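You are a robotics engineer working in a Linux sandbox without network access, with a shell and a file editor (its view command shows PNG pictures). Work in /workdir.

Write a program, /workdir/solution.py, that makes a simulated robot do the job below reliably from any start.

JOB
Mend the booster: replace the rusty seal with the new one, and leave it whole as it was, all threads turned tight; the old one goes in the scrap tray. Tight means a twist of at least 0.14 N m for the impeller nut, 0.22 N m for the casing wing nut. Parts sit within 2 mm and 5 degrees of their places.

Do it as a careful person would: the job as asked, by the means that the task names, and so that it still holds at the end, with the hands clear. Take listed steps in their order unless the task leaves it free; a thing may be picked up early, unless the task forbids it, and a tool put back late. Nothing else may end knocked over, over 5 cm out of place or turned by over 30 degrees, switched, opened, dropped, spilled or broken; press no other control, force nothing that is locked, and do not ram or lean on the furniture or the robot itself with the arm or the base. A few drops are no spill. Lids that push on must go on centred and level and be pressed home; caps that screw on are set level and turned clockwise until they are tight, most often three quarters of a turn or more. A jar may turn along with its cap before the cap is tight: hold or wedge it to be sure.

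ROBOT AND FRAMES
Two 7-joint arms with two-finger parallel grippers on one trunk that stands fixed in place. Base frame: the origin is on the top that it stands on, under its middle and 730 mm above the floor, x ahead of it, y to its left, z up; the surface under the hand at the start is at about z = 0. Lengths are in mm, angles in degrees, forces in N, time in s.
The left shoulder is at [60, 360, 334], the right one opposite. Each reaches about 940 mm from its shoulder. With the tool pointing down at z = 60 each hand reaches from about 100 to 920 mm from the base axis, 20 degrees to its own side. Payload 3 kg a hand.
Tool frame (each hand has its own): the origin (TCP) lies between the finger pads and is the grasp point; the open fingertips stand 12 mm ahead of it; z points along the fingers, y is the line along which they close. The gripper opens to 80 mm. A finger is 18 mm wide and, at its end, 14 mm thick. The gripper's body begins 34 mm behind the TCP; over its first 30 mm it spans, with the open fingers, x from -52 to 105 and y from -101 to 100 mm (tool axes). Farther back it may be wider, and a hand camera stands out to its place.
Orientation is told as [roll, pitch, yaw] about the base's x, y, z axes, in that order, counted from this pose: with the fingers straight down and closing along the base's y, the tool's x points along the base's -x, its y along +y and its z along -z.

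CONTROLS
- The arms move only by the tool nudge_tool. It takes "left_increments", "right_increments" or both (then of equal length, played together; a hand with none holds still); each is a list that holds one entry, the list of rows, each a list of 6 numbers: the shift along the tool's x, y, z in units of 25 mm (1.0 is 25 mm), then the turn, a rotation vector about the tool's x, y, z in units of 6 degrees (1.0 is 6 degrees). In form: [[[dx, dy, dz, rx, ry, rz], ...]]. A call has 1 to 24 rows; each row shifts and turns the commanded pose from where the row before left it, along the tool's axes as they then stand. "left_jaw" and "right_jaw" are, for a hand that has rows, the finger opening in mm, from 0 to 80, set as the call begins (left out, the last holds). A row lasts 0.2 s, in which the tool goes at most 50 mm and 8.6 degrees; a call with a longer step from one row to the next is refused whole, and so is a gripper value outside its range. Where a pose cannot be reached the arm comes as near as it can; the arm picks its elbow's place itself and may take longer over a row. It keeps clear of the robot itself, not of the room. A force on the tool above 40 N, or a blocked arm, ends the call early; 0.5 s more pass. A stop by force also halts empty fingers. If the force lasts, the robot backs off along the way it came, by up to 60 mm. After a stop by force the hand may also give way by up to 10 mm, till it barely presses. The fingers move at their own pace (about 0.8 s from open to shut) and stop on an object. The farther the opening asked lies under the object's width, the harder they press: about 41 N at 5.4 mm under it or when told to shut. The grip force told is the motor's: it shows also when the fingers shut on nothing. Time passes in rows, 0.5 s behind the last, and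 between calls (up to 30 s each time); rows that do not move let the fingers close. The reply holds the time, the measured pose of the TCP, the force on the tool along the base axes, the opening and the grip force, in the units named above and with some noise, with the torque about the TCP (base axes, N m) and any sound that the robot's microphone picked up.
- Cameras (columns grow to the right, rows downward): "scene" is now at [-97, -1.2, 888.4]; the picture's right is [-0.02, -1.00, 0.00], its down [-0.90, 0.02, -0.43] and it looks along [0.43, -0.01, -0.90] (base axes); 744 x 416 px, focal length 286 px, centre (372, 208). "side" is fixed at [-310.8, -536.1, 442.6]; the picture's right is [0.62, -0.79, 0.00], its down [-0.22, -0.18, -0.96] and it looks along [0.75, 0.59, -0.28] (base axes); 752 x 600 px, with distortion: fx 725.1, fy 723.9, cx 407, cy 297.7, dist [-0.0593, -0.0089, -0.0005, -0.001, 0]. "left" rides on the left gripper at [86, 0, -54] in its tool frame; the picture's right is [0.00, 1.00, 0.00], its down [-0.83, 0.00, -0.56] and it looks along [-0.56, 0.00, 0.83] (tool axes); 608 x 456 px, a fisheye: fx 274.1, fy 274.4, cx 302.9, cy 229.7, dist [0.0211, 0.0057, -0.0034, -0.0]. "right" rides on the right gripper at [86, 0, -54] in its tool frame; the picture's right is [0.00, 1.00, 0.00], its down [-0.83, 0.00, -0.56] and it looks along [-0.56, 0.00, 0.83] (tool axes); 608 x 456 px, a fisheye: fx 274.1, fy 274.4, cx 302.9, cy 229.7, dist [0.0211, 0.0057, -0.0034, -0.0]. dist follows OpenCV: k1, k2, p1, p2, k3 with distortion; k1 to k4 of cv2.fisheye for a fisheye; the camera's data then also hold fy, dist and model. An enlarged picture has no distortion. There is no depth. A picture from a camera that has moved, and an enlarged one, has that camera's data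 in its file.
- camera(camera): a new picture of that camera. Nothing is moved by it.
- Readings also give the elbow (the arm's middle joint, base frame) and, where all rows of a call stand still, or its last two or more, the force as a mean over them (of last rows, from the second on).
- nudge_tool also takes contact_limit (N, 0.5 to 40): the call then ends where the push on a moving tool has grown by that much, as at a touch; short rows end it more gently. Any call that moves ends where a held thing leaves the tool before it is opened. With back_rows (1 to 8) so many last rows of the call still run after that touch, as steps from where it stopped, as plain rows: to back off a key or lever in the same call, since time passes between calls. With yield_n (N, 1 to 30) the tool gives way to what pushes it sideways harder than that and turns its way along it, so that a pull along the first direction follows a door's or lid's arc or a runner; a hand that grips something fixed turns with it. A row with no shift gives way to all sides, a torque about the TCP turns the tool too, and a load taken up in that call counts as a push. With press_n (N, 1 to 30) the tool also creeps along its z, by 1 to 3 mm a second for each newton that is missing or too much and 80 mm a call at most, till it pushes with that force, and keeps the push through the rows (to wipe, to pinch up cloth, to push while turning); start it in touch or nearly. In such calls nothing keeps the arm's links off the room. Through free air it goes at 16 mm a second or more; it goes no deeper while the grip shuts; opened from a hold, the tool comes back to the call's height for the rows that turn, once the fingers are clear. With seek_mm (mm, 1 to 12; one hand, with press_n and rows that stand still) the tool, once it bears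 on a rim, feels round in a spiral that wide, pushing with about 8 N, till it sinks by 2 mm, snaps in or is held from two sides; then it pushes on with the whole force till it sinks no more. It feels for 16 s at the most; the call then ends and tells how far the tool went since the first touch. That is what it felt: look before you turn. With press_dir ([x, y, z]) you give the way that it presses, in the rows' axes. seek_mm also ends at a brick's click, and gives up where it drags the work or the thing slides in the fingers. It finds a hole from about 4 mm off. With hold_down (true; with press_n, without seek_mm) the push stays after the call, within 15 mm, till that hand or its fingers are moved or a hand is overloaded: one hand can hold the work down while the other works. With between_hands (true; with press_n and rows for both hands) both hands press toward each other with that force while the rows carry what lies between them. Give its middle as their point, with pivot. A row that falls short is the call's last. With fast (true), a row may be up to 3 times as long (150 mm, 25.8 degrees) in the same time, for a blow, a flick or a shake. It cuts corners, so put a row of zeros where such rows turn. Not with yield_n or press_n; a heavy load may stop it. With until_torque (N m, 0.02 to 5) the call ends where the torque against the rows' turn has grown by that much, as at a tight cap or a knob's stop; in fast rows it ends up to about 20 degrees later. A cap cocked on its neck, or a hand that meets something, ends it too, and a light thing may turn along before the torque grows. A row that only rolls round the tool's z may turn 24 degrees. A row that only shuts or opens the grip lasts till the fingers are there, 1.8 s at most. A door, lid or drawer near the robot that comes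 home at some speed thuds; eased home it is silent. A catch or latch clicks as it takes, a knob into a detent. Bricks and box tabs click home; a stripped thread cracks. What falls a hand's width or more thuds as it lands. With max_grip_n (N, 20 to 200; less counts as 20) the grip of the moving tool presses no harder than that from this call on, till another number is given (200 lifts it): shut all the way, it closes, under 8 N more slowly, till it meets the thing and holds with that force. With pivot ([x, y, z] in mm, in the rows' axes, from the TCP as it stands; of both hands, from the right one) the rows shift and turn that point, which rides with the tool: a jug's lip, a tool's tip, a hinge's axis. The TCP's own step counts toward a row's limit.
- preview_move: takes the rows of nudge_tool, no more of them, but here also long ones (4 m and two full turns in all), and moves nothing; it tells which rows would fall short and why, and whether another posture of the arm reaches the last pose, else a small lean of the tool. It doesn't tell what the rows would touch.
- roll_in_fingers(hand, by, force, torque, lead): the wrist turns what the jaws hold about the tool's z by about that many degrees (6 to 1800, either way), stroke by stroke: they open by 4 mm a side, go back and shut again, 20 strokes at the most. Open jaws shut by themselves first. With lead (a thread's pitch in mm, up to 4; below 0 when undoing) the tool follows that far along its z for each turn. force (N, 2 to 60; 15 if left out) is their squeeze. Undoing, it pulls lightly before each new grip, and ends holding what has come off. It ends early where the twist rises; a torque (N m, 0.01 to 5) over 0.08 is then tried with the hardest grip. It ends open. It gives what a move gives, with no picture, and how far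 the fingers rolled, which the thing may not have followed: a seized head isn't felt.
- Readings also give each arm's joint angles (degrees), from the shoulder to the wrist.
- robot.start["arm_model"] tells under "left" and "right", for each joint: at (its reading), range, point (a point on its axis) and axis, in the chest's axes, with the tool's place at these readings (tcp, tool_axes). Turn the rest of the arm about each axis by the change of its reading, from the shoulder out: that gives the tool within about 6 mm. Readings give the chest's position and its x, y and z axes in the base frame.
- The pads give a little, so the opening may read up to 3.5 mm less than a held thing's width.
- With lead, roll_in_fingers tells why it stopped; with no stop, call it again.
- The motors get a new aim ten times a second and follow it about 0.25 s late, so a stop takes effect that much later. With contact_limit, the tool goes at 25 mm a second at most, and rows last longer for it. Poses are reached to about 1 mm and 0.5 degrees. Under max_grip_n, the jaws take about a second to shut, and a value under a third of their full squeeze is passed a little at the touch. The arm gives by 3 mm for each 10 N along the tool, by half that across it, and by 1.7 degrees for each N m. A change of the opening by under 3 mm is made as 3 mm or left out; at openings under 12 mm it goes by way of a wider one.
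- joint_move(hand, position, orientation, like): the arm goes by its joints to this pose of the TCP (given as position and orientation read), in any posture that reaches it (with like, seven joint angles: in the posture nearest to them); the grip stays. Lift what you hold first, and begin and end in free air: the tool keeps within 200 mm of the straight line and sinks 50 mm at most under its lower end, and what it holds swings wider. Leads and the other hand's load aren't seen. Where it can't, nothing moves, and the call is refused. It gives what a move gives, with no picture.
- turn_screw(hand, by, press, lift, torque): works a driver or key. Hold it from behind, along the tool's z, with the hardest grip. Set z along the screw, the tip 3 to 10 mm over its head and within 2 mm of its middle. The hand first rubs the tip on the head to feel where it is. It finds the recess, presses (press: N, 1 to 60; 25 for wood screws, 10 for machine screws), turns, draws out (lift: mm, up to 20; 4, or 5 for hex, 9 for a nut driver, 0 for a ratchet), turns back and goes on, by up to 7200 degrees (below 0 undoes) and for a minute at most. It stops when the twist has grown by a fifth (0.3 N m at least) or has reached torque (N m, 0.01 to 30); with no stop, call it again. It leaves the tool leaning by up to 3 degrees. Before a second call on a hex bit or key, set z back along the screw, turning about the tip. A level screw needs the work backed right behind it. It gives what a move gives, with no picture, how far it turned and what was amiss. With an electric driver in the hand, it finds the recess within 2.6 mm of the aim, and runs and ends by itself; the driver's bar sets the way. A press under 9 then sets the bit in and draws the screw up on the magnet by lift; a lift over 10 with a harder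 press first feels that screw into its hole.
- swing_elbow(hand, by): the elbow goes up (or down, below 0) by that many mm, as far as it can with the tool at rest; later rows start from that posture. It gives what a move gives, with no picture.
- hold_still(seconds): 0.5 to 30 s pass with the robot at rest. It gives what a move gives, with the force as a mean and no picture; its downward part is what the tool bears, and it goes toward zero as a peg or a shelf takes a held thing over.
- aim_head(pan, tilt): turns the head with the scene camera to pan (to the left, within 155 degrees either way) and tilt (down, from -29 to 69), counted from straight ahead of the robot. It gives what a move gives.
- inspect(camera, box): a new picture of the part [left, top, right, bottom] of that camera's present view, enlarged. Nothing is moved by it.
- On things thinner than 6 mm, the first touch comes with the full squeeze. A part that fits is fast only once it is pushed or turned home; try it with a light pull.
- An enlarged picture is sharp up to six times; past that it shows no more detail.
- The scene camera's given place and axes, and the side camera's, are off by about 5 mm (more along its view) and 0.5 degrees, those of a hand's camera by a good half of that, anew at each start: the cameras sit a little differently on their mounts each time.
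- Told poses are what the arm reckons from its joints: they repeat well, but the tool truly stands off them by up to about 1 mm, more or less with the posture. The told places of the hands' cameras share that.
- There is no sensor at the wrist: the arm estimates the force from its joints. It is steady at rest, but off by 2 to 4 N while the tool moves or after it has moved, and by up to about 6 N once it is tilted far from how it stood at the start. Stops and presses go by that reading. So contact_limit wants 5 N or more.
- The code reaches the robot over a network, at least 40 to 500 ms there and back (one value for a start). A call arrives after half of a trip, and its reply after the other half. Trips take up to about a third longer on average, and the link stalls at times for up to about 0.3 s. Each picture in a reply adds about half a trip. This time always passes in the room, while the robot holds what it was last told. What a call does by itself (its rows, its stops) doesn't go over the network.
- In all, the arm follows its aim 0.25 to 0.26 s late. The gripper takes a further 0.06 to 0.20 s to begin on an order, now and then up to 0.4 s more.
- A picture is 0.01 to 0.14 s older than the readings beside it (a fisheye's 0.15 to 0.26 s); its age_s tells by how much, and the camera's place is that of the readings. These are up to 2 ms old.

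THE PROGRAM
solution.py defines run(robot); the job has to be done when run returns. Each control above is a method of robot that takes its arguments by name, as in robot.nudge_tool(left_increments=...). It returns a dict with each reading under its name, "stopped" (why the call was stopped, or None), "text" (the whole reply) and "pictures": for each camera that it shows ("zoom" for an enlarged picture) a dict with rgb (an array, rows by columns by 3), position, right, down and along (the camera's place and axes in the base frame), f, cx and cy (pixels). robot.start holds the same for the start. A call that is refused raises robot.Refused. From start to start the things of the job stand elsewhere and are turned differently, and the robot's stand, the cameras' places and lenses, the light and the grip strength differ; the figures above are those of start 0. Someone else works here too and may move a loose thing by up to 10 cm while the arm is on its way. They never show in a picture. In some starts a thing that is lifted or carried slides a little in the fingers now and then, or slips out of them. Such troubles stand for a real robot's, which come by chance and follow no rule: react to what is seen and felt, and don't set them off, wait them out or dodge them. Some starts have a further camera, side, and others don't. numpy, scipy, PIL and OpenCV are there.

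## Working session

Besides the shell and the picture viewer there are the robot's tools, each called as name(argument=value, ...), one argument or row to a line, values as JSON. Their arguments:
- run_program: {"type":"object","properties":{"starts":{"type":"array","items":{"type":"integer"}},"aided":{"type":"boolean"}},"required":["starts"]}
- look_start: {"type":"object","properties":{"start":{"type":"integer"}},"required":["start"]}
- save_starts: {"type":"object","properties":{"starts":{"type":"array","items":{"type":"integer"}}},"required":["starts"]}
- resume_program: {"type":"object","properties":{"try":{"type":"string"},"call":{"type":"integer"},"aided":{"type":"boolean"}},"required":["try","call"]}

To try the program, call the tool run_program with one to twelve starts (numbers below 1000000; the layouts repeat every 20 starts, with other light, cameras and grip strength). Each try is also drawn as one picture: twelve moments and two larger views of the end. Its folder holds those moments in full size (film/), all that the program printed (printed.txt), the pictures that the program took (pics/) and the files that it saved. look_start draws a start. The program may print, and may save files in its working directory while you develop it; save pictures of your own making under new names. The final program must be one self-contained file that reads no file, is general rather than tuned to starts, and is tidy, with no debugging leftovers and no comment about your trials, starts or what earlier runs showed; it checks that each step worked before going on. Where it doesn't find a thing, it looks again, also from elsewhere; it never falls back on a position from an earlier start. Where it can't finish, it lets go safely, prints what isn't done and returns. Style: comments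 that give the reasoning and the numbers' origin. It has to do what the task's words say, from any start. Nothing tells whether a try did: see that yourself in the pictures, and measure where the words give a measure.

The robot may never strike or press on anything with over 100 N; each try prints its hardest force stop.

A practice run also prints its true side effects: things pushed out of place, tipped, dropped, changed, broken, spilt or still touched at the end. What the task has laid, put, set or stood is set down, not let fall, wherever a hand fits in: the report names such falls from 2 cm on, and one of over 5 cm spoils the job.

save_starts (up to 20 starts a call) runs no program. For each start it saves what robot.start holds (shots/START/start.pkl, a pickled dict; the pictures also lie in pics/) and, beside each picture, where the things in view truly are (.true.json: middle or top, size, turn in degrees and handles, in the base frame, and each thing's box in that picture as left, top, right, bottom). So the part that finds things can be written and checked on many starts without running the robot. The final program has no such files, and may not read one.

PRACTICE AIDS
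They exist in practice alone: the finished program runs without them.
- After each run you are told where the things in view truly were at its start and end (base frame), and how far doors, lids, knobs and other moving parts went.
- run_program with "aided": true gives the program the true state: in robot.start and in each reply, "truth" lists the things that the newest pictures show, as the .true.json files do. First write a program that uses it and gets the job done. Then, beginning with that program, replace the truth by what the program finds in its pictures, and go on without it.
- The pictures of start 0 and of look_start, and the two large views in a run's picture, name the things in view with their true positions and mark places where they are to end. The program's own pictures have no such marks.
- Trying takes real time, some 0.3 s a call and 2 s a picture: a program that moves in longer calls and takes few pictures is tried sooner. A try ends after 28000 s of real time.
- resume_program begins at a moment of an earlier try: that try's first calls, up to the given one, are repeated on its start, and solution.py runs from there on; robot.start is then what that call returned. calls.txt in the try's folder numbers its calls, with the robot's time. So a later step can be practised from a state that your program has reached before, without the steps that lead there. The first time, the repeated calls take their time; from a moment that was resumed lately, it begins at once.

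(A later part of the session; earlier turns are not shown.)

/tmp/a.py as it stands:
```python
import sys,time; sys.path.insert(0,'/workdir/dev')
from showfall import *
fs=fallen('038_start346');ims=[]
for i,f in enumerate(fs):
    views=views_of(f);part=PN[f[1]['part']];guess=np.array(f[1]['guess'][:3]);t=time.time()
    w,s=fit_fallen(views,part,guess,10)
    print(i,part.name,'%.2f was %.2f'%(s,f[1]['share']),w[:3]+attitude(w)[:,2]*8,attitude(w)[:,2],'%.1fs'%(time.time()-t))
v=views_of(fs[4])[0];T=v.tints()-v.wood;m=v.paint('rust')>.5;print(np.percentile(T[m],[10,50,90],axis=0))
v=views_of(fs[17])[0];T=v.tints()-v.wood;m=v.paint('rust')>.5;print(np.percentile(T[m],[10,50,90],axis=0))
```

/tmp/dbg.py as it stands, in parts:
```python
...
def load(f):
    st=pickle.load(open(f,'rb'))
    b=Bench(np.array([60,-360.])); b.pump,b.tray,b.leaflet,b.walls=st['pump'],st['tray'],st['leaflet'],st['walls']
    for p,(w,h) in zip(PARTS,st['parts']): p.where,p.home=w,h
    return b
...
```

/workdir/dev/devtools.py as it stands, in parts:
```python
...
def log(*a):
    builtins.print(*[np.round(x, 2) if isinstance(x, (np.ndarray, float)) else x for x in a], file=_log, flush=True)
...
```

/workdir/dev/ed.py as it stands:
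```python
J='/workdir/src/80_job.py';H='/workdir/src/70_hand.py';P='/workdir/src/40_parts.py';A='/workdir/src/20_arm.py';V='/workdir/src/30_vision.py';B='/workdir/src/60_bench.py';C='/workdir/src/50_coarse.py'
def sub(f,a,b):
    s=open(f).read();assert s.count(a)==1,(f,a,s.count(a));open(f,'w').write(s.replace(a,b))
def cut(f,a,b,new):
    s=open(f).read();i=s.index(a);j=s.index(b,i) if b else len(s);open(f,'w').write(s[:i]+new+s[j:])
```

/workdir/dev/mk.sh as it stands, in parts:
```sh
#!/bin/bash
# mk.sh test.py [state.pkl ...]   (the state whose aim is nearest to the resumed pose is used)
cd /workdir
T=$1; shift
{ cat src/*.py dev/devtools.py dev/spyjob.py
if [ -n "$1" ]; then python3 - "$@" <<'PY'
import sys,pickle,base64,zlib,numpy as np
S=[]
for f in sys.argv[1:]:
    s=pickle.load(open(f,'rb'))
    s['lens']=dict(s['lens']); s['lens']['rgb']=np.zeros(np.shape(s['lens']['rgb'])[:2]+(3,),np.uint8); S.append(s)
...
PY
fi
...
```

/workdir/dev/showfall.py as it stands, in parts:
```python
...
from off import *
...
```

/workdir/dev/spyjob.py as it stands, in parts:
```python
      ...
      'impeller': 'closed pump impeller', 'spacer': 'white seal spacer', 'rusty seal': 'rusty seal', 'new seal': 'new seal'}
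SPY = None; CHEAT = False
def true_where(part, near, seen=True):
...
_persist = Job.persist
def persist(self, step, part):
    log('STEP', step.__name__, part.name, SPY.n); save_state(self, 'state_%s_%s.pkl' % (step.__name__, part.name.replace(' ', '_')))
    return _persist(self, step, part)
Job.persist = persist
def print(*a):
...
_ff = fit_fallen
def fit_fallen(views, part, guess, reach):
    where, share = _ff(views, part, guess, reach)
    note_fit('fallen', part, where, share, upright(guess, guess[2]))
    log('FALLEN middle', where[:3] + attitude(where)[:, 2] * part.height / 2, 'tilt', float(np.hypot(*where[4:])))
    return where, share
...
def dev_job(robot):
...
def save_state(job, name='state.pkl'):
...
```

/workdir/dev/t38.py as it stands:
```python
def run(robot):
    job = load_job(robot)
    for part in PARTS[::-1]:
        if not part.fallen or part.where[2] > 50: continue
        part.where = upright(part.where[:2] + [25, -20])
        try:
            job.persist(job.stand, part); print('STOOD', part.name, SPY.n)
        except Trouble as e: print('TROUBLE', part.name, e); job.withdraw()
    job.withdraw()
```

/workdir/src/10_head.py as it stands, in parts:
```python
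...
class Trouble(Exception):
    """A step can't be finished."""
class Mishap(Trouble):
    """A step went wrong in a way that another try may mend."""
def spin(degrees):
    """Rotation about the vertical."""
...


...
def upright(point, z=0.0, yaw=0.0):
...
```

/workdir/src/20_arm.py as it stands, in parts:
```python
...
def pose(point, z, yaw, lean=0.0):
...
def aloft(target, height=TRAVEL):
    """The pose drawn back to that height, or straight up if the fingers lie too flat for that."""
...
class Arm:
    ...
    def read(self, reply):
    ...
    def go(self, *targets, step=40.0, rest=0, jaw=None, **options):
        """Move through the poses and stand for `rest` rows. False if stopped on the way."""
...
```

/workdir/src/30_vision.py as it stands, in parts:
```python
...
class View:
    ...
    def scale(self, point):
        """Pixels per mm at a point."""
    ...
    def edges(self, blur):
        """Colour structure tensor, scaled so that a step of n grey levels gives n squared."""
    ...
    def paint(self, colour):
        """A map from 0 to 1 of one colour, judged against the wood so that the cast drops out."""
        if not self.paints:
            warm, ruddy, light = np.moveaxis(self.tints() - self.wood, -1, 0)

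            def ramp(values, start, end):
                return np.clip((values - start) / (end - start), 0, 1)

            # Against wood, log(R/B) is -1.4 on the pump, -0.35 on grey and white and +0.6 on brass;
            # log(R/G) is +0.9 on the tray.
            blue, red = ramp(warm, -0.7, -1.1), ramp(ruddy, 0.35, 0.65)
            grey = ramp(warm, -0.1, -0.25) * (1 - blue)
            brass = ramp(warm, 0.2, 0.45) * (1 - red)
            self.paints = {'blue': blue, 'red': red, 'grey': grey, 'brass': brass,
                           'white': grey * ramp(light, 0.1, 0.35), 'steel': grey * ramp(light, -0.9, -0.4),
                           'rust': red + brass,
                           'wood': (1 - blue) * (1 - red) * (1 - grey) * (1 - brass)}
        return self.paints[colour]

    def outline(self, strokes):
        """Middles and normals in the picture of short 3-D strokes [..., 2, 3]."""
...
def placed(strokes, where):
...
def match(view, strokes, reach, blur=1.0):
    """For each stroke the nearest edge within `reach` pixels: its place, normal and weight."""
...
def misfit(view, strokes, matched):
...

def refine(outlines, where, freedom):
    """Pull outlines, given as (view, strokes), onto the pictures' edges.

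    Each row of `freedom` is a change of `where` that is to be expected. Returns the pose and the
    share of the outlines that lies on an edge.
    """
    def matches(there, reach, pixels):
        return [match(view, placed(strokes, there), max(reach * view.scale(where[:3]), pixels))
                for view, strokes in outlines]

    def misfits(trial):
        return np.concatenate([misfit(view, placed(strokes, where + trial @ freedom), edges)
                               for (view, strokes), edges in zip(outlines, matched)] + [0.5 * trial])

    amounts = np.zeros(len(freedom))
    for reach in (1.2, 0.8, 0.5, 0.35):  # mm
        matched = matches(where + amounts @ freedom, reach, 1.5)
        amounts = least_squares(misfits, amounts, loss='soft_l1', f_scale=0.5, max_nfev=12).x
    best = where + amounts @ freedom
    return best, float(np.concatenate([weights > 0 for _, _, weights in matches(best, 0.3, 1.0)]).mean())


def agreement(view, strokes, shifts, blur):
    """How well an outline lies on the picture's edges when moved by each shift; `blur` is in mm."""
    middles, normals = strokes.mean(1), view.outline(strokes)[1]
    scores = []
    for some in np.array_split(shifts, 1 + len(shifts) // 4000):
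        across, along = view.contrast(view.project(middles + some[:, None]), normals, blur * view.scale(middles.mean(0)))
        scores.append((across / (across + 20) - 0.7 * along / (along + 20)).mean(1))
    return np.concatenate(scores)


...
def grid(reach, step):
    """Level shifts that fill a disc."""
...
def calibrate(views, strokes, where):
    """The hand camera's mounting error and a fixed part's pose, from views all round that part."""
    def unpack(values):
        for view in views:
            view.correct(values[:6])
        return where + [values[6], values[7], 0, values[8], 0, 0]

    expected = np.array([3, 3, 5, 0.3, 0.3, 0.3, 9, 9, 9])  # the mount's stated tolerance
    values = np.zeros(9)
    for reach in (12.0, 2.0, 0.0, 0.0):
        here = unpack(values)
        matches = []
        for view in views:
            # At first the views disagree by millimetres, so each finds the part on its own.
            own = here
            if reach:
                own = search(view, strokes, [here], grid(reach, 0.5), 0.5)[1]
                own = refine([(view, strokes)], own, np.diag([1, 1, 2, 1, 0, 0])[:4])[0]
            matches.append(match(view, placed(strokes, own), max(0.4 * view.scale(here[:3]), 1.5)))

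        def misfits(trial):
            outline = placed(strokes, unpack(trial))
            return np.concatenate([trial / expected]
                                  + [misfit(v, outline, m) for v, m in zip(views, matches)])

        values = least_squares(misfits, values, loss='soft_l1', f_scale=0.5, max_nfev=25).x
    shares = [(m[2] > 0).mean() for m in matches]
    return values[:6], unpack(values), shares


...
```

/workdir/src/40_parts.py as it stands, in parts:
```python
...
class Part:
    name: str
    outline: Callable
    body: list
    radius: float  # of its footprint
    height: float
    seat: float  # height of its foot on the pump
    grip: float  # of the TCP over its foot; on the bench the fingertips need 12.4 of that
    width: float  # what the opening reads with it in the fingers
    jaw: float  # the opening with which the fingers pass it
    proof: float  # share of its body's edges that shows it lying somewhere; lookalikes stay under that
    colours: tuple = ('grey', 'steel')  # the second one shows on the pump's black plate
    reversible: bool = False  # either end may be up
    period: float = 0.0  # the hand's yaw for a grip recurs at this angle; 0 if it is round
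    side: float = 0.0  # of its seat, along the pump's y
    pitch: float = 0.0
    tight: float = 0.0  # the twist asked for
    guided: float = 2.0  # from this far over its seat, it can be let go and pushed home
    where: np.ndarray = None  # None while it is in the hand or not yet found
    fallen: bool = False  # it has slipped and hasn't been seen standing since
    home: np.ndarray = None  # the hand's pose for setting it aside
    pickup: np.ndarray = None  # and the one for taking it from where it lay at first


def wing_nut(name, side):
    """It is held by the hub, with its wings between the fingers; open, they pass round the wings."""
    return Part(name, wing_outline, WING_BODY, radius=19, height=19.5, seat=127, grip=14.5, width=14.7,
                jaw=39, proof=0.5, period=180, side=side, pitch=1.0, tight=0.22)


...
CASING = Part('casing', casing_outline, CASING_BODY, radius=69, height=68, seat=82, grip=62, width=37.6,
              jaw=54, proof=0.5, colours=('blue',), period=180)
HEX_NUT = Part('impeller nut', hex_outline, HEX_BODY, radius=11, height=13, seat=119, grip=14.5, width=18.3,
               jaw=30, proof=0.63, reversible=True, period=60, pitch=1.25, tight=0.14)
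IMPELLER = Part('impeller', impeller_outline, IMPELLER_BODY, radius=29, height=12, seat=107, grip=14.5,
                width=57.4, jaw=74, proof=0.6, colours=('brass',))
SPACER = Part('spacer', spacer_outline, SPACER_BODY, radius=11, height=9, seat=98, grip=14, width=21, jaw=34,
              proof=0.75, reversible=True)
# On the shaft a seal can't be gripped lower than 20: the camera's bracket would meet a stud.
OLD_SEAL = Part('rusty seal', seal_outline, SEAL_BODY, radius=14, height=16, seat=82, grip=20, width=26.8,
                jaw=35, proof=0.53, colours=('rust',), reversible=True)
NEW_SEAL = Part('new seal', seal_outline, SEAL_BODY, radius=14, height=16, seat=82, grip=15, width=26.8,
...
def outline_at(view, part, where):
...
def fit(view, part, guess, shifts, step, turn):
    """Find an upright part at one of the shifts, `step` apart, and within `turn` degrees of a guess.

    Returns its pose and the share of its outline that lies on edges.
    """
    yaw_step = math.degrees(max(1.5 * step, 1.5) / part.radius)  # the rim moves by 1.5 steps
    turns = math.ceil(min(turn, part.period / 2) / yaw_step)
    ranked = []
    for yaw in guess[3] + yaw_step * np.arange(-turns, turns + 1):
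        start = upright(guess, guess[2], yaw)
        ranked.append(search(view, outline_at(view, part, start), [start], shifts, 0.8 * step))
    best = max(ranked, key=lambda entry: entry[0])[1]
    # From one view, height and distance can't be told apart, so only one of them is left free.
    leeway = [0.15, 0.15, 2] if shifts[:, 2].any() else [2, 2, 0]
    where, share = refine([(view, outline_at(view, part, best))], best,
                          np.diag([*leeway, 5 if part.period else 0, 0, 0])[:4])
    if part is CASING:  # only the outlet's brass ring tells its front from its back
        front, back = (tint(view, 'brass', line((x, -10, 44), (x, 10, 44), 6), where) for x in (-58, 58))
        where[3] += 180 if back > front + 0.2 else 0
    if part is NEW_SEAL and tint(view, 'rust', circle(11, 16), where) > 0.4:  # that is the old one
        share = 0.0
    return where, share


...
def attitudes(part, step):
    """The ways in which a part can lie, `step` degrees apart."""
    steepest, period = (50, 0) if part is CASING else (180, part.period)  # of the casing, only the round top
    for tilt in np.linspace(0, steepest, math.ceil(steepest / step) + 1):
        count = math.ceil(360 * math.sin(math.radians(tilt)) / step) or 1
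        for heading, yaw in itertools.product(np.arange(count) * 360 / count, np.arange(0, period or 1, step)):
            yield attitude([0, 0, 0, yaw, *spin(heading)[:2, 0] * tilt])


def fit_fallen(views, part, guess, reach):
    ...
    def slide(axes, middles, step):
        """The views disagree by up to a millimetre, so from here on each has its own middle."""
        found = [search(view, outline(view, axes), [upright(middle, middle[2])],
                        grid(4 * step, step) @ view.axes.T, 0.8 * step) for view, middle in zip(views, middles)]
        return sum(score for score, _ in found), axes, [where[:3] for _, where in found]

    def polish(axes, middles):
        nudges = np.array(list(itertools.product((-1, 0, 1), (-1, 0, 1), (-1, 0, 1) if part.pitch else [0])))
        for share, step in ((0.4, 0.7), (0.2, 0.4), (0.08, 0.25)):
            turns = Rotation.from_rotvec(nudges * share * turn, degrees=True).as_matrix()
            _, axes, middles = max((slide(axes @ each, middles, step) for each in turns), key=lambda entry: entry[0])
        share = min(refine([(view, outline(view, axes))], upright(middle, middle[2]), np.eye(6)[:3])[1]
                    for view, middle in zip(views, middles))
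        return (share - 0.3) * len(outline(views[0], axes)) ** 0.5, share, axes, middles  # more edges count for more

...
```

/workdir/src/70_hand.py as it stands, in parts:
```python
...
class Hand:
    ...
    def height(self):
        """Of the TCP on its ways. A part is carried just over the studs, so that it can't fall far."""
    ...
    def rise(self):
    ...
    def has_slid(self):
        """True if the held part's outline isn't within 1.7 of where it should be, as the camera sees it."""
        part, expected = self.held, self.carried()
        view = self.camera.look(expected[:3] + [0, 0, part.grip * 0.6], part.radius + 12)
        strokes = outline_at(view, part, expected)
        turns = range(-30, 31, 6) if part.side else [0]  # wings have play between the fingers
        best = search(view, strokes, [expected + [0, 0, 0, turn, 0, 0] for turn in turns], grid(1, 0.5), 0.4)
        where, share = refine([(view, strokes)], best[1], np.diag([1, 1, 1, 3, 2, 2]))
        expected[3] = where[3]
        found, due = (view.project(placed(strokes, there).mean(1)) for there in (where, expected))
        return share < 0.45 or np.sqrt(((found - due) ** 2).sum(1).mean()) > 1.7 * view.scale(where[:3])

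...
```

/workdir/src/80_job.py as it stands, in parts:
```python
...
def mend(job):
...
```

```bash
cd /workdir; python3 - <<'E'
import sys; sys.path.insert(0,'dev')
from ed import *
sub(P,"grid(4 * step, step) @ view.axes.T","grid(7 * step, step) @ view.axes.T")
sub(P,"""        share = min(refine([(view, outline(view, axes))], upright(middle, middle[2]), np.eye(6)[:3])[1]
                    for view, middle in zip(views, middles))
""","""        share = min(evidence(view, outline(view, axes) + middle) for view, middle in zip(views, middles))
""")
sub(V,"def agreement(",'''def evidence(view, strokes):
    """The share of an outline that lies on edges, among the strokes of its worst direction.

    Counted over all of them, any straight edge would pass for a ring seen from the side.
    """
    _, normals, weights = match(view, strokes, max(0.4 * view.scale(strokes[0, 0]), 1.0))
    return min(np.average(weights > 0, weights=(normals @ spin(angle)[:2, 0]) ** 2) for angle in range(0, 180, 15))


def agreement(''')
sub(V,"'rust': red + brass,","'rust': (red + brass) * ramp(ruddy, 0.8, 0.65),")
sub(V,"# log(R/G) is +0.9 on the tray.","# log(R/G) is +0.4 on rust and +1 on the tray.")
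# refine is single-view again
cut(V,"def refine(","def evidence(",'''def refine(view, strokes, where, freedom):
    """Pull an outline onto the picture's edges.

    Each row of `freedom` is a change of `where` that is to be expected. Returns the pose and the
    share of the outline that lies on an edge.
    """
    def edges_near(there, reach, pixels):
        return match(view, placed(strokes, there), max(reach * view.scale(where[:3]), pixels))

    def misfits(trial):
        return np.append(misfit(view, placed(strokes, where + trial @ freedom), matched), 0.5 * trial)

    amounts = np.zeros(len(freedom))
    for reach in (1.2, 0.8, 0.5, 0.35):  # mm
        matched = edges_near(where + amounts @ freedom, reach, 1.5)
        amounts = least_squares(misfits, amounts, loss='soft_l1', f_scale=0.5, max_nfev=12).x
    best = where + amounts @ freedom
    return best, float((edges_near(best, 0.3, 1.0)[2] > 0).mean())


''')
sub(V,"refine([(view, strokes)], own,","refine(view, strokes, own,")
sub(H,"refine([(view, strokes)], best[1],","refine(view, strokes, best[1],")
sub(P,"refine([(view, outline_at(view, part, best))], best,","refine(view, outline_at(view, part, best), best,")
E
python3 /tmp/a.py
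```

```text
0 new seal 0.12 was 0.25 [400.55  29.81   3.46] [ 0.35 -0.87 -0.36] 2.3s
1 new seal 0.44 was 0.48 [305.78   1.97  12.81] [-0.   -0.99  0.13] 2.0s
2 new seal 0.83 was 0.83 [384.76  43.75  10.1 ] [0.03 0.02 1.  ] 1.9s
3 rusty seal 0.08 was 0.11 [ 449.32 -181.59   18.45] [-0.81 -0.44  0.39] 2.2s
4 rusty seal 0.65 was 0.46 [ 433.26 -157.14   16.08] [-0.89 -0.46  0.01] 2.0s
5 rusty seal 0.66 was 0.50 [ 433.1  -156.9    16.41] [-0.89 -0.46  0.01] 2.0s
6 rusty seal 0.23 was 0.28 [359.38 -69.23  27.4 ] [0.26 0.03 0.96] 2.0s
7 rusty seal 0.67 was 0.48 [ 433.31 -156.92   16.51] [-0.89 -0.45  0.  ] 1.9s
8 rusty seal 0.14 was 0.24 [350.78 -32.38   4.65] [0.13 0.21 0.97] 2.1s
9 rusty seal 0.14 was 0.25 [336.39 -65.96  72.97] [-0.88  0.15  0.45] 2.2s
10 rusty seal 0.09 was 0.14 [355.68 -46.66  -1.84] [-1.    0.06  0.06] 1.8s
11 rusty seal 0.13 was 0.26 [358.65 -39.78  39.4 ] [ 0.23 -0.54  0.81] 2.0s
12 rusty seal 0.33 was 0.38 [ 214.24 -123.57   15.34] [-0.15  0.01  0.99] 1.9s
13 rusty seal 0.30 was 0.30 [ 152.9  -115.77   25.75] [0.47 0.14 0.87] 2.0s
14 rusty seal 0.32 was 0.35 [223.45 -42.    25.66] [-0.49 -0.22  0.84] 2.0s
15 rusty seal 0.26 was 0.25 [161.27 -32.43  17.81] [ 0.15 -0.37  0.92] 1.9s
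16 rusty seal 0.29 was 0.23 [224.48 -46.63  14.68] [-0.39 -0.32  0.87] 1.9s
17 rusty seal 0.31 was 0.46 [ 214.8  -124.73   18.2 ] [-0.13  0.    0.99] 2.1s
18 rusty seal 0.34 was 0.33 [ 154.31 -115.39   27.94] [0.53 0.07 0.85] 1.9s
19 rusty seal 0.35 was 0.31 [ 149.25 -116.06   21.56] [0.4  0.09 0.91] 2.0s
[[ 0.39  0.32 -1.41]
 [ 0.53  0.4  -0.97]
 [ 0.68  0.5  -0.61]]
[[ 0.36  0.54 -0.78]
 [ 0.47  0.66 -0.37]
 [ 0.54  0.71  0.17]]
```

```bash
cd /workdir; python3 - <<'E'
import sys; sys.path.insert(0,'dev')
from ed import *
s=open(P).read()
for a,b in (("jaw=39, proof=0.5","jaw=39, proof=0.42"),("jaw=54, proof=0.5","jaw=54, proof=0.45"),("proof=0.63","proof=0.55"),("proof=0.6,","proof=0.5,"),("proof=0.75","proof=0.65"),("proof=0.53","proof=0.48")):
    assert a in s; s=s.replace(a,b)
open(P,'w').write(s)
sub('/workdir/dev/spyjob.py',"    where, share = _ff(views, part, guess, reach)\n","    if SPY.n > getattr(JOB, 'step_n', 0) + CAP: raise Trouble('DEV CAP')\n    where, share = _ff(views, part, guess, reach)\n")
sub('/workdir/dev/spyjob.py',"SPY = None; CHEAT = False","SPY = None; CAP = 1e9")
sub('/workdir/dev/spyjob.py',"    return _persist(self, step, part)","    self.step_n = SPY.n\n    return _persist(self, step, part)")
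E
sed -i '1i CAP = 250' dev/t38.py
bash dev/mk.sh dev/t38.py runs/037_start34{2,3,6,8}/state_fell_new_seal.pkl runs/037_start35{3,6}/state_fell_new_seal.pkl
```

```text
(no output)
```

resume_program(
  try="037_start346",
  call=414,
  aided=true,
)

```text
start 346: the program ran to its end; ended at 1402 s after 629 calls; force stops 0; side effects: none; picture: runs/039_start346/film.png
truly, at the start (base frame, mm): new seal middle [276.0, 75.0, 8.0], turned 51.0 degrees; blue booster casing middle [293.0, -60.0, 116.0], turned -90.0 degrees; impeller nut middle [305.0, -60.0, 125.0], turned -90.0 degrees; casing wing nut middle [305.0, -2.0, 137.0], turned -90.0 degrees; casing wing nut middle [305.0, -118.0, 137.0], turned -90.0 degrees; scrap tray top [188.0, -80.0, 4.0], turned 82.0 degrees; booster pump leaflet middle [596.0, 4.0, 133.0], turned -90.0 degrees
truly, at the end (base frame, mm): new seal middle [385.0, 43.0, 8.0], turned 106.0 degrees; white seal spacer middle [402.0, -320.0, 5.0], turned -100.0 degrees; closed pump impeller middle [549.0, -349.0, 6.0], turned 105.0 degrees; blue booster casing middle [399.0, -265.0, 34.0], turned -30.0 degrees; impeller nut middle [344.0, 97.0, 7.0], turned -9.0 degrees; casing wing nut middle [453.0, -354.0, 10.0], turned -8.0 degrees; casing wing nut middle [302.0, -155.0, 10.0], turned 167.0 degrees; rusty seal middle [489.0, -419.0, 8.0], turned -126.0 degrees; scrap tray top [187.0, -87.0, 4.0], turned 83.0 degrees
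STOOD new seal 26
salvage rusty seal tilt 90 lean -12 final 30 65
STOOD rusty seal 106
STOOD spacer 143
salvage impeller tilt 179 lean 24 final -55 184
salvage impeller tilt 169 lean -45 final 30 280
salvage impeller tilt 0 lean -24 final -15 324
salvage impeller tilt 179 lean 0 final -55 376
TROUBLE impeller DEV CAP
salvage impeller nut tilt 90 lean 0 final -55 453
STOOD impeller nut 494
TROUBLE right wing nut the hand has no room to take the right wing nut
salvage left wing nut tilt 90 lean -35 final 30 590
STOOD left wing nut 628
```

```bash
cd /workdir; grep -h -B2 -e "PRINT Trying again: the .* slipped" runs/02[58]*/log.txt runs/03[236]*/log.txt | grep -v preview | sed -E 's/ q \[[^]]*\] el \[[^]]*\]//; s/nudge r //; s/ F \[[^]]*\] Mz [^ ]*//' | grep -v '^--' | cut -c1-150 | head -50; python3 -c "
import pickle;s=pickle.load(open('shots/0/start.pkl','rb'));print(s['arm_model']['right']['range'])"
```

```text
  #352 t641 1 jaw=0.0 [390.6, -45.0, 14.8] [-0.2, -0.3, 119.8] op 57.4 g 28.7  
  #353 t642 6  [390.1, -45.4, 145.0] [-0.2, -0.2, 119.8] op 0.0 g 22.3  4: the held thing left the tool; cmd is now the measured one 
PRINT Trying again: the impeller slipped out of the fingers.
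  #463 t827 1 jaw=0.0 [540.2, -194.6, 61.9] [0.0, -0.1, 80.1] op 37.8 g 29.2  
  #464 t829 4  [539.9, -195.1, 214.8] [0.1, -0.1, 80.1] op 0.0 g 22.9  4: the held thing left the tool; cmd is now the measured one heard: thud
PRINT Trying again: the casing slipped out of the fingers.
  #511 t884 1 jaw=0.0 [611.7, -161.5, 66.2] [0.0, -23.8, 51.8] op 37.8 g 28.8  
  #512 t886 5  [575.2, -207.5, 197.0] [-0.1, -24.0, 52.2] op 0.0 g 22.6  5: the held thing left the tool; cmd is now the measured one 
PRINT Trying again: the casing slipped out of the fingers.
  #203 t514 3  [305.3, -9.9, 144.3] [-0.2, -0.1, -170.2] op 18.4 g 36.1  
  #204 t516 2  [305.1, -10.4, 215.8] [-0.2, -0.1, -170.2] op 0.0 g 25.0  2: the held thing left the tool; cmd is now the measured one 
PRINT Trying again: the impeller nut slipped out of the fingers.
  #631 t1087 1 jaw=0.0 [540.4, -359.5, 14.2] [-0.1, 0.2, -15.7] op 14.8 g 38.7  
  #632 t1089 6  [540.6, -360.4, 214.7] [-0.1, 0.2, -15.7] op 0.0 g 30.5  6: the held thing left the tool; cmd is now the measured one heard: thud
PRINT Trying again: the left wing nut slipped out of the fingers.
  #307 t439 3  [304.9, 40.0, 144.7] [0.0, -0.1, -166.5] op 18.5 g 26.8  
  #308 t440 2  [305.0, 40.0, 215.0] [0.0, -0.1, -166.5] op 0.0 g 21.0  2: the held thing left the tool; cmd is now the measured one heard: thud
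PRINT Trying again: the impeller nut slipped out of the fingers.
  #262 t617 8  [304.4, -9.7, 151.7] [-0.1, -0.1, 89.7] op 57.4 g 36.5  
  #263 t619 2  [304.0, -10.0, 164.7] [-0.1, -0.1, 89.7] op 20.4 g 0.1  2: the held thing left the tool; cmd is now the measured one 
PRINT Trying again: the impeller slipped out of the fingers.
  #1611 t765 1 jaw=0.0 [404.5, -360.1, 15.6] [0.0, 0.1, 60.4] op 26.8 g 37.8  
  #1612 t766 5  [403.6, -358.9, 151.7] [-0.1, 0.1, 60.4] op 0.0 g 26.4  4: the held thing left the tool; cmd is now the measured one 
PRINT Trying again: the new seal slipped out of the fingers.
[[-164.0, 164.0], [-99.0, 99.0], [-164.0, 164.0], [6.0, 174.0], [-164.0, 164.0], [-33.0, 179.0], [-209.0, 119.0]]
```

```bash
cd /workdir; python3 - <<'E'
import sys; sys.path.insert(0,'dev')
from ed import *
sub(P,"""    steepest, period = (50, 0) if part is CASING else (180, part.period)  # of the casing, only the round top
    for tilt in np.linspace(0, steepest, math.ceil(steepest / step) + 1):
""","""    yaws = np.arange(0, part.period, step) if part.pitch else [0]  # of the casing, only the round top counts
    for tilt in np.linspace(0, part.steepest, math.ceil(part.steepest / step) + 1):
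""")
sub(P,"np.arange(count) * 360 / count, np.arange(0, period or 1, step)):","np.arange(count) * 360 / count, yaws):")
sub(P,"    period: float = 0.0  #","    steepest: float = 180.0  # tilt that a fall may leave it with; the broad ones don't tumble\n    period: float = 0.0  #")
sub(P,"colours=('blue',), period=180)","colours=('blue',), steepest=50, period=180)")
sub(P,"colours=('brass',))","colours=('brass',), steepest=90)")
E
cat > dev/t39.py <<'E'
CAP = 500
def run(robot):
    job = dev_job(robot); arm = job.arm
    rng = np.random.default_rng(int(abs(robot.start['right_position'][0] * 10)))
    done = set(); rise = job.rise
    def rise_and_drop():
        part = job.held
        if part and not part.fallen and arm.aim[2] < job.height() - 5:
            key = (part.name, arm.aim[2] > 100)
            if key not in done:
                done.add(key)
                if rng.random() < 0.4:
                    top = aloft(arm.aim, job.height())
                    there = arm.aim + (top - arm.aim) * (1 if key[1] else rng.uniform(0.4, 1)) + [*rng.normal(0, 1.5, 2), 0, 0, rng.uniform(-1, 1) * (4 if part is CASING else 8 if key[1] else 20)]
                    arm.go(there, step=20); arm.go(there + [0, 0, 0.1, 0, 0], jaw=arm.opening + 6, rest=3); arm.go(pose(there, there[2] + 25, there[3]))
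                    print('DROP', *key, int(there[2]), SPY.n)
                    job.held, part.where, part.fallen = None, upright(there), True
                    save_state(job, 'state_drop_%d.pkl' % SPY.n)
                    raise Mishap('-')
        rise()
    job.rise = rise_and_drop
    mend(job)
E
bash dev/mk.sh dev/t39.py
```

```text
(no output)
```

run_program(
  starts=[360,361,362,363,365,366,368,369,371,373,376,379],
  aided=true,
)

```text
start 360: the program ran to its end; ended at 1328 s after 920 calls; force stops 0; side effects: none; picture: runs/040_start360/film.png
truly, at the start (base frame, mm): new seal middle [329.0, 146.0, 8.0], turned -34.0 degrees; blue booster casing middle [294.0, 40.0, 116.0], turned -90.0 degrees; impeller nut middle [305.0, 40.0, 125.0], turned -90.0 degrees; casing wing nut middle [305.0, 98.0, 137.0], turned -90.0 degrees; casing wing nut middle [305.0, -18.0, 137.0], turned -90.0 degrees; scrap tray top [281.0, -105.0, 4.0], turned 35.0 degrees; booster pump leaflet middle [537.0, 45.0, 133.0], turned -99.0 degrees; scrap tray middle [281.0, -105.0, 13.0], turned 35.0 degrees
truly, at the end (base frame, mm): new seal middle [329.0, 146.0, 8.0], turned -34.0 degrees; white seal spacer middle [510.0, -330.0, 5.0], turned -20.0 degrees; closed pump impeller middle [181.0, -45.0, 6.0], turned -14.0 degrees; blue booster casing middle [416.0, -266.0, 34.0], turned -20.0 degrees; impeller nut middle [451.0, -376.0, 7.0], turned 80.0 degrees; casing wing nut middle [388.0, -421.0, 10.0], turned -130.0 degrees; casing wing nut middle [571.0, -314.0, 10.0], turned 40.0 degrees; rusty seal middle [306.0, 41.0, 121.0], turned -89.0 degrees; scrap tray top [281.0, -105.0, 4.0], turned 35.0 degrees; scrap tray middle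 [281.0, -105.0, 13.0], turned 35.0 degrees; booster pump leaflet middle [537.0, 45.0, 133.0], turned -99.0 degrees
DROP left wing nut True 164 86
Trying again: -.
DROP right wing nut True 164 168
Trying again: -.
DROP impeller nut True 164 284
Trying again: -.
DROP rusty seal True 170 384
Trying again: -.
Stopped: DEV CAP. Not done: scrap the rusty seal, put on the new seal, put on the spacer, put on the impeller, put on the impeller nut, put on the casing, put on the right wing nut, put on the left wing nut, tighten the right wing nut, tighten the left wing nut

start 361: the program ran to its end; ended at 1008 s after 738 calls; force stops 0; side effects: none; picture: runs/040_start361/film.png
truly, at the start (base frame, mm): new seal middle [380.0, -133.0, 8.0], turned 30.0 degrees; blue booster casing middle [293.0, -10.0, 116.0], turned -90.0 degrees; casing wing nut middle [305.0, 48.0, 137.0], turned -90.0 degrees; casing wing nut middle [305.0, -68.0, 137.0], turned -90.0 degrees; scrap tray top [285.0, -210.0, 4.0], turned -90.0 degrees; booster pump leaflet middle [581.0, 29.0, 133.0], turned -96.0 degrees; cream cooling fan middle [425.0, -635.0, 10.0], turned -90.0 degrees
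truly, at the end (base frame, mm): new seal middle [380.0, -133.0, 8.0], turned 30.0 degrees; closed pump impeller middle [305.0, -10.0, 113.0], turned -90.0 degrees; blue booster casing middle [289.0, -12.0, 126.0], turned -84.0 degrees; impeller nut middle [305.0, -10.0, 125.0], turned -90.0 degrees; casing wing nut middle [390.0, -436.0, 10.0], turned -179.0 degrees; casing wing nut middle [481.0, -390.0, 10.0], turned -106.0 degrees; scrap tray top [285.0, -210.0, 4.0], turned -90.0 degrees; booster pump leaflet middle [581.0, 29.0, 133.0], turned -96.0 degrees; scrap tray middle [285.0, -210.0, 13.0], turned -90.0 degrees
DROP casing True 212 182
Trying again: -.
Stopped: DEV CAP. Not done: take off the casing, take off the impeller nut, take off the impeller, take off the spacer, scrap the rusty seal, put on the new seal, put on the spacer, put on the impeller, put on the impeller nut, put on the casing, put on the right wing nut, put on the left wing nut, tighten the right wing nut, tighten the left wing nut

start 362: the program ran to its end; ended at 1662 s after 1247 calls; force stops 1, the hardest at 62 N; side effects: none; picture: runs/040_start362/film.png
truly, at the start (base frame, mm): new seal middle [169.0, 206.0, 8.0], turned 99.0 degrees; blue booster casing middle [293.0, 40.0, 116.0], turned -90.0 degrees; impeller nut middle [305.0, 40.0, 125.0], turned -90.0 degrees; casing wing nut middle [305.0, 98.0, 137.0], turned -90.0 degrees; casing wing nut middle [305.0, -18.0, 137.0], turned -90.0 degrees; scrap tray top [285.0, -160.0, 4.0], turned -90.0 degrees; booster pump leaflet middle [586.0, -82.0, 133.0], turned -85.0 degrees
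truly, at the end (base frame, mm): new seal middle [305.0, 40.0, 90.0], turned 61.0 degrees; blue booster casing middle [294.0, 40.0, 116.0], turned -90.0 degrees; impeller nut middle [305.0, 40.0, 125.0], turned -89.0 degrees; casing wing nut middle [180.0, -15.0, 10.0], turned -149.0 degrees; casing wing nut middle [411.0, -270.0, 6.0], turned 13.0 degrees; rusty seal middle [295.0, -160.0, 12.0], turned -150.0 degrees; scrap tray top [285.0, -160.0, 4.0], turned -90.0 degrees; yellow pole coil middle [314.0, -564.0, 20.0], turned 0.0 degrees; cream cooling fan middle [425.0, -585.0, 10.0], turned -90.0 degrees; red pole coil middle [246.0, -564.0, 20.0], turned -5.0 degrees; yellow pole coil middle [314.0, -626.0, 20.0], turned 5.0 degrees; red pole coil middle [246.0, -626.0, 20.0], turned 0.0 degrees; yellow pole coil middle [314.0, -688.0, 20.0], turned -5.0 degrees; red pole coil middle [246.0, -688.0, 20.0], turned 5.0 degrees; upper motor shield middle [435.0, -725.0, 13.0], turned -10.0 degrees; scrap tray middle [285.0, -160.0, 13.0], turned -90.0 degrees
DROP right wing nut True 164 156
Trying again: -.
DROP impeller nut True 164 268
Trying again: -.
DROP spacer True 164 339
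Trying again: -.
DROP impeller nut False 147 531
Trying again: -.
salvage impeller nut tilt 0 lean 12 final 0 597
DROP casing False 180 725
Trying again: -.
DROP right wing nut False 149 801
Trying again: -.
salvage right wing nut tilt 117 lean 24 final -55 846
salvage right wing nut tilt 85 lean 0 final -55 919
salvage right wing nut tilt 139 lean 40 final -55 980
salvage right wing nut tilt 120 lean 0 final -55 1024
salvage right wing nut tilt 118 lean 0 final -55 1077
salvage right wing nut tilt 120 lean 12 final -55 1141
salvage right wing nut tilt 118 lean 40 final -55 1220
Stopped: the right wing nut couldn't be stood upright. Not done: put on the right wing nut, put on the left wing nut, tighten the right wing nut, tighten the left wing nut

start 363: the program ran to its end; ended at 1379 s after 648 calls; force stops 0; side effects: none; picture: runs/040_start363/film.png
truly, at the start (base frame, mm): new seal middle [279.0, 171.0, 8.0], turned 50.0 degrees; blue booster casing middle [243.0, -10.0, 116.0], turned -90.0 degrees; impeller nut middle [255.0, -10.0, 125.0], turned -90.0 degrees; casing wing nut middle [255.0, 48.0, 137.0], turned -90.0 degrees; casing wing nut middle [255.0, -68.0, 137.0], turned -90.0 degrees; scrap tray top [235.0, -210.0, 4.0], turned -90.0 degrees; booster pump leaflet middle [495.0, 82.0, 133.0], turned -110.0 degrees
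truly, at the end (base frame, mm): new seal middle [279.0, 171.0, 8.0], turned 50.0 degrees; blue booster casing middle [243.0, -10.0, 116.0], turned -90.0 degrees; impeller nut middle [255.0, -10.0, 125.0], turned -90.0 degrees; casing wing nut middle [391.0, -420.0, 10.0], turned -158.0 degrees; casing wing nut middle [351.0, -105.0, 6.0], turned 173.0 degrees; scrap tray top [235.0, -210.0, 4.0], turned -90.0 degrees; booster pump leaflet middle [495.0, 82.0, 133.0], turned -110.0 degrees; scrap tray middle [235.0, -210.0, 13.0], turned -90.0 degrees
DROP right wing nut True 164 147
Trying again: -.
Stopped: DEV CAP. Not done: take off the right wing nut, take off the casing, take off the impeller nut, take off the impeller, take off the spacer, scrap the rusty seal, put on the new seal, put on the spacer, put on the impeller, put on the impeller nut, put on the casing, put on the right wing nut, put on the left wing nut, tighten the right wing nut, tighten the left wing nut

start 365: the program ran to its end; ended at 1113 s after 661 calls; force stops 0; side effects: none; picture: runs/040_start365/film.png
truly, at the start (base frame, mm): new seal middle [183.0, 200.0, 8.0], turned 169.0 degrees; blue booster casing middle [243.0, 90.0, 116.0], turned -90.0 degrees; impeller nut middle [255.0, 90.0, 125.0], turned -90.0 degrees; casing wing nut middle [255.0, 148.0, 137.0], turned -90.0 degrees; casing wing nut middle [255.0, 32.0, 137.0], turned -90.0 degrees; scrap tray top [303.0, -55.0, 4.0], turned 18.0 degrees; booster pump leaflet middle [527.0, 169.0, 133.0], turned -82.0 degrees; scrap tray middle [303.0, -55.0, 13.0], turned 18.0 degrees
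truly, at the end (base frame, mm): new seal middle [183.0, 200.0, 8.0], turned 169.0 degrees; blue booster casing middle [237.0, 92.0, 122.0], turned -97.0 degrees; impeller nut middle [255.0, 90.0, 125.0], turned -90.0 degrees; casing wing nut middle [210.0, -74.0, 10.0], turned -179.0 degrees; casing wing nut middle [510.0, -180.0, 10.0], turned -178.0 degrees; scrap tray top [303.0, -55.0, 4.0], turned 18.0 degrees; booster pump leaflet middle [527.0, 169.0, 133.0], turned -82.0 degrees; scrap tray middle [303.0, -55.0, 13.0], turned 18.0 degrees
DROP casing True 212 181
Trying again: -.
Stopped: DEV CAP. Not done: take off the casing, take off the impeller nut, take off the impeller, take off the spacer, scrap the rusty seal, put on the new seal, put on the spacer, put on the impeller, put on the impeller nut, put on the casing, put on the right wing nut, put on the left wing nut, tighten the right wing nut, tighten the left wing nut

start 366: the program ran to its end; ended at 1005 s after 571 calls; force stops 0; side effects: none; picture: runs/040_start366/film.png
truly, at the start (base frame, mm): new seal middle [276.0, 75.0, 8.0], turned 51.0 degrees; blue booster casing middle [293.0, -60.0, 116.0], turned -90.0 degrees; impeller nut middle [305.0, -60.0, 125.0], turned -90.0 degrees; casing wing nut middle [305.0, -2.0, 137.0], turned -90.0 degrees; casing wing nut middle [305.0, -118.0, 137.0], turned -90.0 degrees; scrap tray top [188.0, -80.0, 4.0], turned 82.0 degrees; booster pump leaflet middle [596.0, 4.0, 133.0], turned -90.0 degrees
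truly, at the end (base frame, mm): new seal middle [276.0, 75.0, 8.0], turned 51.0 degrees; blue booster casing middle [293.0, -60.0, 116.0], turned -90.0 degrees; impeller nut middle [305.0, -60.0, 125.0], turned -90.0 degrees; casing wing nut middle [352.0, -336.0, 6.0], turned -102.0 degrees; casing wing nut middle [305.0, -118.0, 137.0], turned -90.0 degrees; scrap tray top [188.0, -80.0, 4.0], turned 82.0 degrees; scrap tray middle [188.0, -80.0, 13.0], turned 82.0 degrees
Trying again: the left wing nut slipped out of the fingers.
Stopped: DEV CAP. Not done: take off the left wing nut, take off the right wing nut, take off the casing, take off the impeller nut, take off the impeller, take off the spacer, scrap the rusty seal, put on the new seal, put on the spacer, put on the impeller, put on the impeller nut, put on the casing, put on the right wing nut, put on the left wing nut, tighten the right wing nut, tighten the left wing nut

start 368: the program ran to its end; ended at 1410 s after 863 calls; force stops 0; side effects: none; picture: runs/040_start368/film.png
truly, at the start (base frame, mm): new seal middle [146.0, -10.0, 8.0], turned 149.0 degrees; blue booster casing middle [293.0, 40.0, 116.0], turned -90.0 degrees; impeller nut middle [305.0, 40.0, 125.0], turned -90.0 degrees; casing wing nut middle [305.0, 98.0, 137.0], turned -90.0 degrees; casing wing nut middle [305.0, -18.0, 137.0], turned -90.0 degrees; scrap tray top [327.0, -103.0, 4.0], turned 70.0 degrees; booster pump leaflet middle [584.0, 97.0, 133.0], turned -83.0 degrees
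truly, at the end (base frame, mm): new seal middle [146.0, -10.0, 8.0], turned 149.0 degrees; white seal spacer middle [435.0, -119.0, 5.0], turned -120.0 degrees; closed pump impeller middle [210.0, -75.0, 6.0], turned -140.0 degrees; blue booster casing middle [414.0, -265.0, 34.0], turned -30.0 degrees; impeller nut middle [432.0, -27.0, 7.0], turned -117.0 degrees; casing wing nut middle [390.0, -359.0, 10.0], turned -159.0 degrees; casing wing nut middle [526.0, -194.0, 10.0], turned -102.0 degrees; rusty seal middle [305.0, 41.0, 122.0], turned -90.0 degrees; scrap tray top [327.0, -103.0, 4.0], turned 70.0 degrees; scrap tray middle [327.0, -103.0, 13.0], turned 70.0 degrees; booster pump leaflet middle [584.0, 97.0, 133.0], turned -83.0 degrees
DROP rusty seal True 170 316
Trying again: -.
Stopped: DEV CAP. Not done: scrap the rusty seal, put on the new seal, put on the spacer, put on the impeller, put on the impeller nut, put on the casing, put on the right wing nut, put on the left wing nut, tighten the right wing nut, tighten the left wing nut

start 369: the program ran to its end; ended at 940 s after 656 calls; force stops 0; side effects: none; picture: runs/040_start369/film.png
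truly, at the start (base frame, mm): new seal middle [253.0, 170.0, 8.0], turned -162.0 degrees; blue booster casing middle [243.0, 40.0, 116.0], turned -90.0 degrees; impeller nut middle [255.0, 40.0, 125.0], turned -90.0 degrees; casing wing nut middle [255.0, 98.0, 137.0], turned -90.0 degrees; casing wing nut middle [255.0, -18.0, 137.0], turned -90.0 degrees; scrap tray top [253.0, -102.0, 4.0], turned 93.0 degrees; booster pump leaflet middle [546.0, -22.0, 133.0], turned -89.0 degrees
truly, at the end (base frame, mm): new seal middle [253.0, 170.0, 8.0], turned -162.0 degrees; white seal spacer middle [255.0, 40.0, 103.0], turned -87.0 degrees; closed pump impeller middle [260.0, 55.0, 111.0], turned -65.0 degrees; blue booster casing middle [369.0, -310.0, 34.0], turned -30.0 degrees; casing wing nut middle [150.0, -46.0, 10.0], turned -169.0 degrees; casing wing nut middle [389.0, -15.0, 10.0], turned -173.0 degrees; rusty seal middle [255.0, 40.0, 90.0], turned -90.0 degrees; scrap tray top [253.0, -102.0, 4.0], turned 93.0 degrees; scrap tray middle [253.0, -102.0, 13.0], turned 93.0 degrees; booster pump leaflet middle [546.0, -22.0, 133.0], turned -89.0 degrees
DROP impeller True 164 261
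Trying again: -.
Stopped: the impeller isn't to be seen anywhere. Not done: take off the impeller, take off the spacer, scrap the rusty seal, put on the new seal, put on the spacer, put on the impeller, put on the impeller nut, put on the casing, put on the right wing nut, put on the left wing nut, tighten the right wing nut, tighten the left wing nut

start 371: the program ran to its end; ended at 549 s after 342 calls; force stops 0; side effects: none; picture: runs/040_start371/film.png
truly, at the start (base frame, mm): new seal middle [138.0, -4.0, 8.0], turned 173.0 degrees; blue booster casing middle [293.0, 40.0, 116.0], turned -90.0 degrees; casing wing nut middle [305.0, 98.0, 137.0], turned -90.0 degrees; casing wing nut middle [305.0, -18.0, 137.0], turned -90.0 degrees; scrap tray top [256.0, -85.0, 4.0], turned -173.0 degrees; booster pump leaflet middle [503.0, -89.0, 133.0], turned -92.0 degrees
truly, at the end (base frame, mm): new seal middle [138.0, -4.0, 8.0], turned 173.0 degrees; closed pump impeller middle [305.0, 40.0, 113.0], turned -90.0 degrees; blue booster casing middle [399.0, -415.0, 34.0], turned -30.0 degrees; impeller nut middle [331.0, -56.0, 7.0], turned -70.0 degrees; casing wing nut middle [390.0, 180.0, 10.0], turned -30.0 degrees; casing wing nut middle [195.0, 149.0, 10.0], turned 180.0 degrees; scrap tray top [256.0, -85.0, 4.0], turned -173.0 degrees; booster pump leaflet middle [503.0, -89.0, 133.0], turned -92.0 degrees; scrap tray middle [256.0, -85.0, 13.0], turned -173.0 degrees
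DROP right wing nut True 164 149
Trying again: -.
DROP impeller nut True 164 259
Trying again: -.
Stopped: the hand has no room to take the impeller nut. Not done: take off the impeller nut, take off the impeller, take off the spacer, scrap the rusty seal, put on the new seal, put on the spacer, put on the impeller, put on the impeller nut, put on the casing, put on the right wing nut, put on the left wing nut, tighten the right wing nut, tighten the left wing nut

start 373: the program ran to its end; ended at 1474 s after 872 calls; force stops 0; side effects: none; picture: runs/040_start373/film.png
truly, at the start (base frame, mm): new seal middle [240.0, 118.0, 8.0], turned -117.0 degrees; closed pump impeller middle [255.0, -10.0, 113.0], turned -90.0 degrees; blue booster casing middle [243.0, -10.0, 116.0], turned -90.0 degrees; impeller nut middle [255.0, -10.0, 125.0], turned -90.0 degrees; casing wing nut middle [255.0, 48.0, 137.0], turned -90.0 degrees; casing wing nut middle [255.0, -68.0, 137.0], turned -90.0 degrees; scrap tray top [279.0, -159.0, 4.0], turned 53.0 degrees; booster pump leaflet middle [528.0, -110.0, 133.0], turned -91.0 degrees; scrap tray middle [279.0, -159.0, 13.0], turned 53.0 degrees
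truly, at the end (base frame, mm): new seal middle [240.0, 118.0, 8.0], turned -117.0 degrees; white seal spacer middle [376.0, -225.0, 5.0], turned -167.0 degrees; closed pump impeller middle [134.0, 61.0, 6.0], turned -168.0 degrees; blue booster casing middle [381.0, -427.0, 34.0], turned -50.0 degrees; impeller nut middle [405.0, 135.0, 7.0], turned -150.0 degrees; casing wing nut middle [240.0, 180.0, 10.0], turned 120.0 degrees; casing wing nut middle [361.0, 164.0, 10.0], turned -72.0 degrees; rusty seal middle [254.0, -8.0, 124.0], turned -96.0 degrees; scrap tray top [279.0, -159.0, 4.0], turned 53.0 degrees; scrap tray middle [279.0, -159.0, 13.0], turned 53.0 degrees; booster pump leaflet middle [528.0, -110.0, 133.0], turned -91.0 degrees
DROP left wing nut True 164 82
Trying again: -.
DROP impeller True 164 288
Trying again: -.
DROP spacer True 164 333
Trying again: -.
DROP rusty seal True 170 375
Trying again: -.
Stopped: DEV CAP. Not done: scrap the rusty seal, put on the new seal, put on the spacer, put on the impeller, put on the impeller nut, put on the casing, put on the right wing nut, put on the left wing nut, tighten the right wing nut, tighten the left wing nut

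start 376: the program ran to its end; ended at 1728 s after 1126 calls; force stops 0; side effects: none; picture: runs/040_start376/film.png
truly, at the start (base frame, mm): new seal middle [313.0, 282.0, 8.0], turned 51.0 degrees; blue booster casing middle [293.0, 140.0, 116.0], turned -90.0 degrees; impeller nut middle [305.0, 140.0, 125.0], turned -90.0 degrees; casing wing nut middle [305.0, 198.0, 137.0], turned -90.0 degrees; casing wing nut middle [305.0, 82.0, 137.0], turned -90.0 degrees; scrap tray top [273.0, 2.0, 4.0], turned -11.0 degrees; booster pump leaflet middle [551.0, 156.0, 133.0], turned -75.0 degrees
truly, at the end (base frame, mm): new seal middle [305.0, 140.0, 90.0], turned 20.0 degrees; closed pump impeller middle [305.0, 140.0, 113.0], turned -94.0 degrees; blue booster casing middle [294.0, 140.0, 116.0], turned -90.0 degrees; impeller nut middle [305.0, 140.0, 125.0], turned 34.0 degrees; casing wing nut middle [305.0, 198.0, 137.0], turned -3.0 degrees; casing wing nut middle [305.0, 82.0, 137.0], turned 155.0 degrees; rusty seal middle [273.0, 1.0, 12.0], turned -71.0 degrees; scrap tray top [273.0, 2.0, 4.0], turned -11.0 degrees; booster pump leaflet middle [551.0, 156.0, 133.0], turned -75.0 degrees; scrap tray middle [273.0, 2.0, 13.0], turned -11.0 degrees
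DROP right wing nut True 164 143
Trying again: -.
DROP impeller nut True 164 253
Trying again: -.
salvage impeller nut tilt 89 lean 12 final -55 376
DROP spacer True 164 473
Trying again: -.
DROP new seal False 110 562
Trying again: -.
DROP impeller False 129 663
Trying again: -.
DROP casing False 205 814
Trying again: -.
Trying again: the casing slipped out of the fingers.
The booster is mended.

start 379: the program ran to its end; ended at 2018 s after 1436 calls; force stops 0; side effects: none; picture: runs/040_start379/film.png
truly, at the start (base frame, mm): new seal middle [406.0, 152.0, 8.0], turned -45.0 degrees; blue booster casing middle [293.0, 40.0, 116.0], turned -90.0 degrees; impeller nut middle [305.0, 40.0, 125.0], turned -90.0 degrees; casing wing nut middle [305.0, 98.0, 137.0], turned -90.0 degrees; casing wing nut middle [305.0, -18.0, 137.0], turned -90.0 degrees; scrap tray top [339.0, -108.0, 4.0], turned 69.0 degrees; booster pump leaflet middle [563.0, 102.0, 133.0], turned -96.0 degrees
truly, at the end (base frame, mm): new seal middle [305.0, 40.0, 90.0], turned 33.0 degrees; blue booster casing middle [294.0, 39.0, 117.0], turned -90.0 degrees; impeller nut middle [305.0, 40.0, 125.0], turned 87.0 degrees; casing wing nut middle [406.0, -257.0, 6.0], turned 100.0 degrees; casing wing nut middle [305.0, -18.0, 136.0], turned 85.0 degrees; rusty seal middle [340.0, -110.0, 12.0], turned -96.0 degrees; scrap tray top [339.0, -108.0, 4.0], turned 69.0 degrees; scrap tray middle [339.0, -108.0, 13.0], turned 69.0 degrees; booster pump leaflet middle [566.0, 104.0, 133.0], turned -95.0 degrees
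DROP right wing nut True 164 142
Trying again: -.
DROP spacer True 164 310
Trying again: -.
DROP rusty seal True 170 354
Trying again: -.
DROP impeller nut False 83 505
Trying again: -.
salvage impeller nut tilt 89 lean 0 final -55 559
DROP right wing nut False 101 718
Trying again: -.
salvage right wing nut tilt 179 lean 40 final -55 768
salvage right wing nut tilt 90 lean 24 final -55 841
DROP left wing nut False 151 1014
Trying again: -.
salvage left wing nut tilt 116 lean 0 final -55 1056
salvage left wing nut tilt 119 lean 0 final -55 1106
salvage left wing nut tilt 117 lean 0 final -55 1170
salvage left wing nut tilt 117 lean 0 final -55 1226
salvage left wing nut tilt 117 lean 0 final -55 1293
salvage left wing nut tilt 119 lean 0 final -55 1341
salvage left wing nut tilt 116 lean 0 final -55 1407
Stopped: the left wing nut couldn't be stood upright. Not done: put on the left wing nut, tighten the right wing nut, tighten the left wing nut
```

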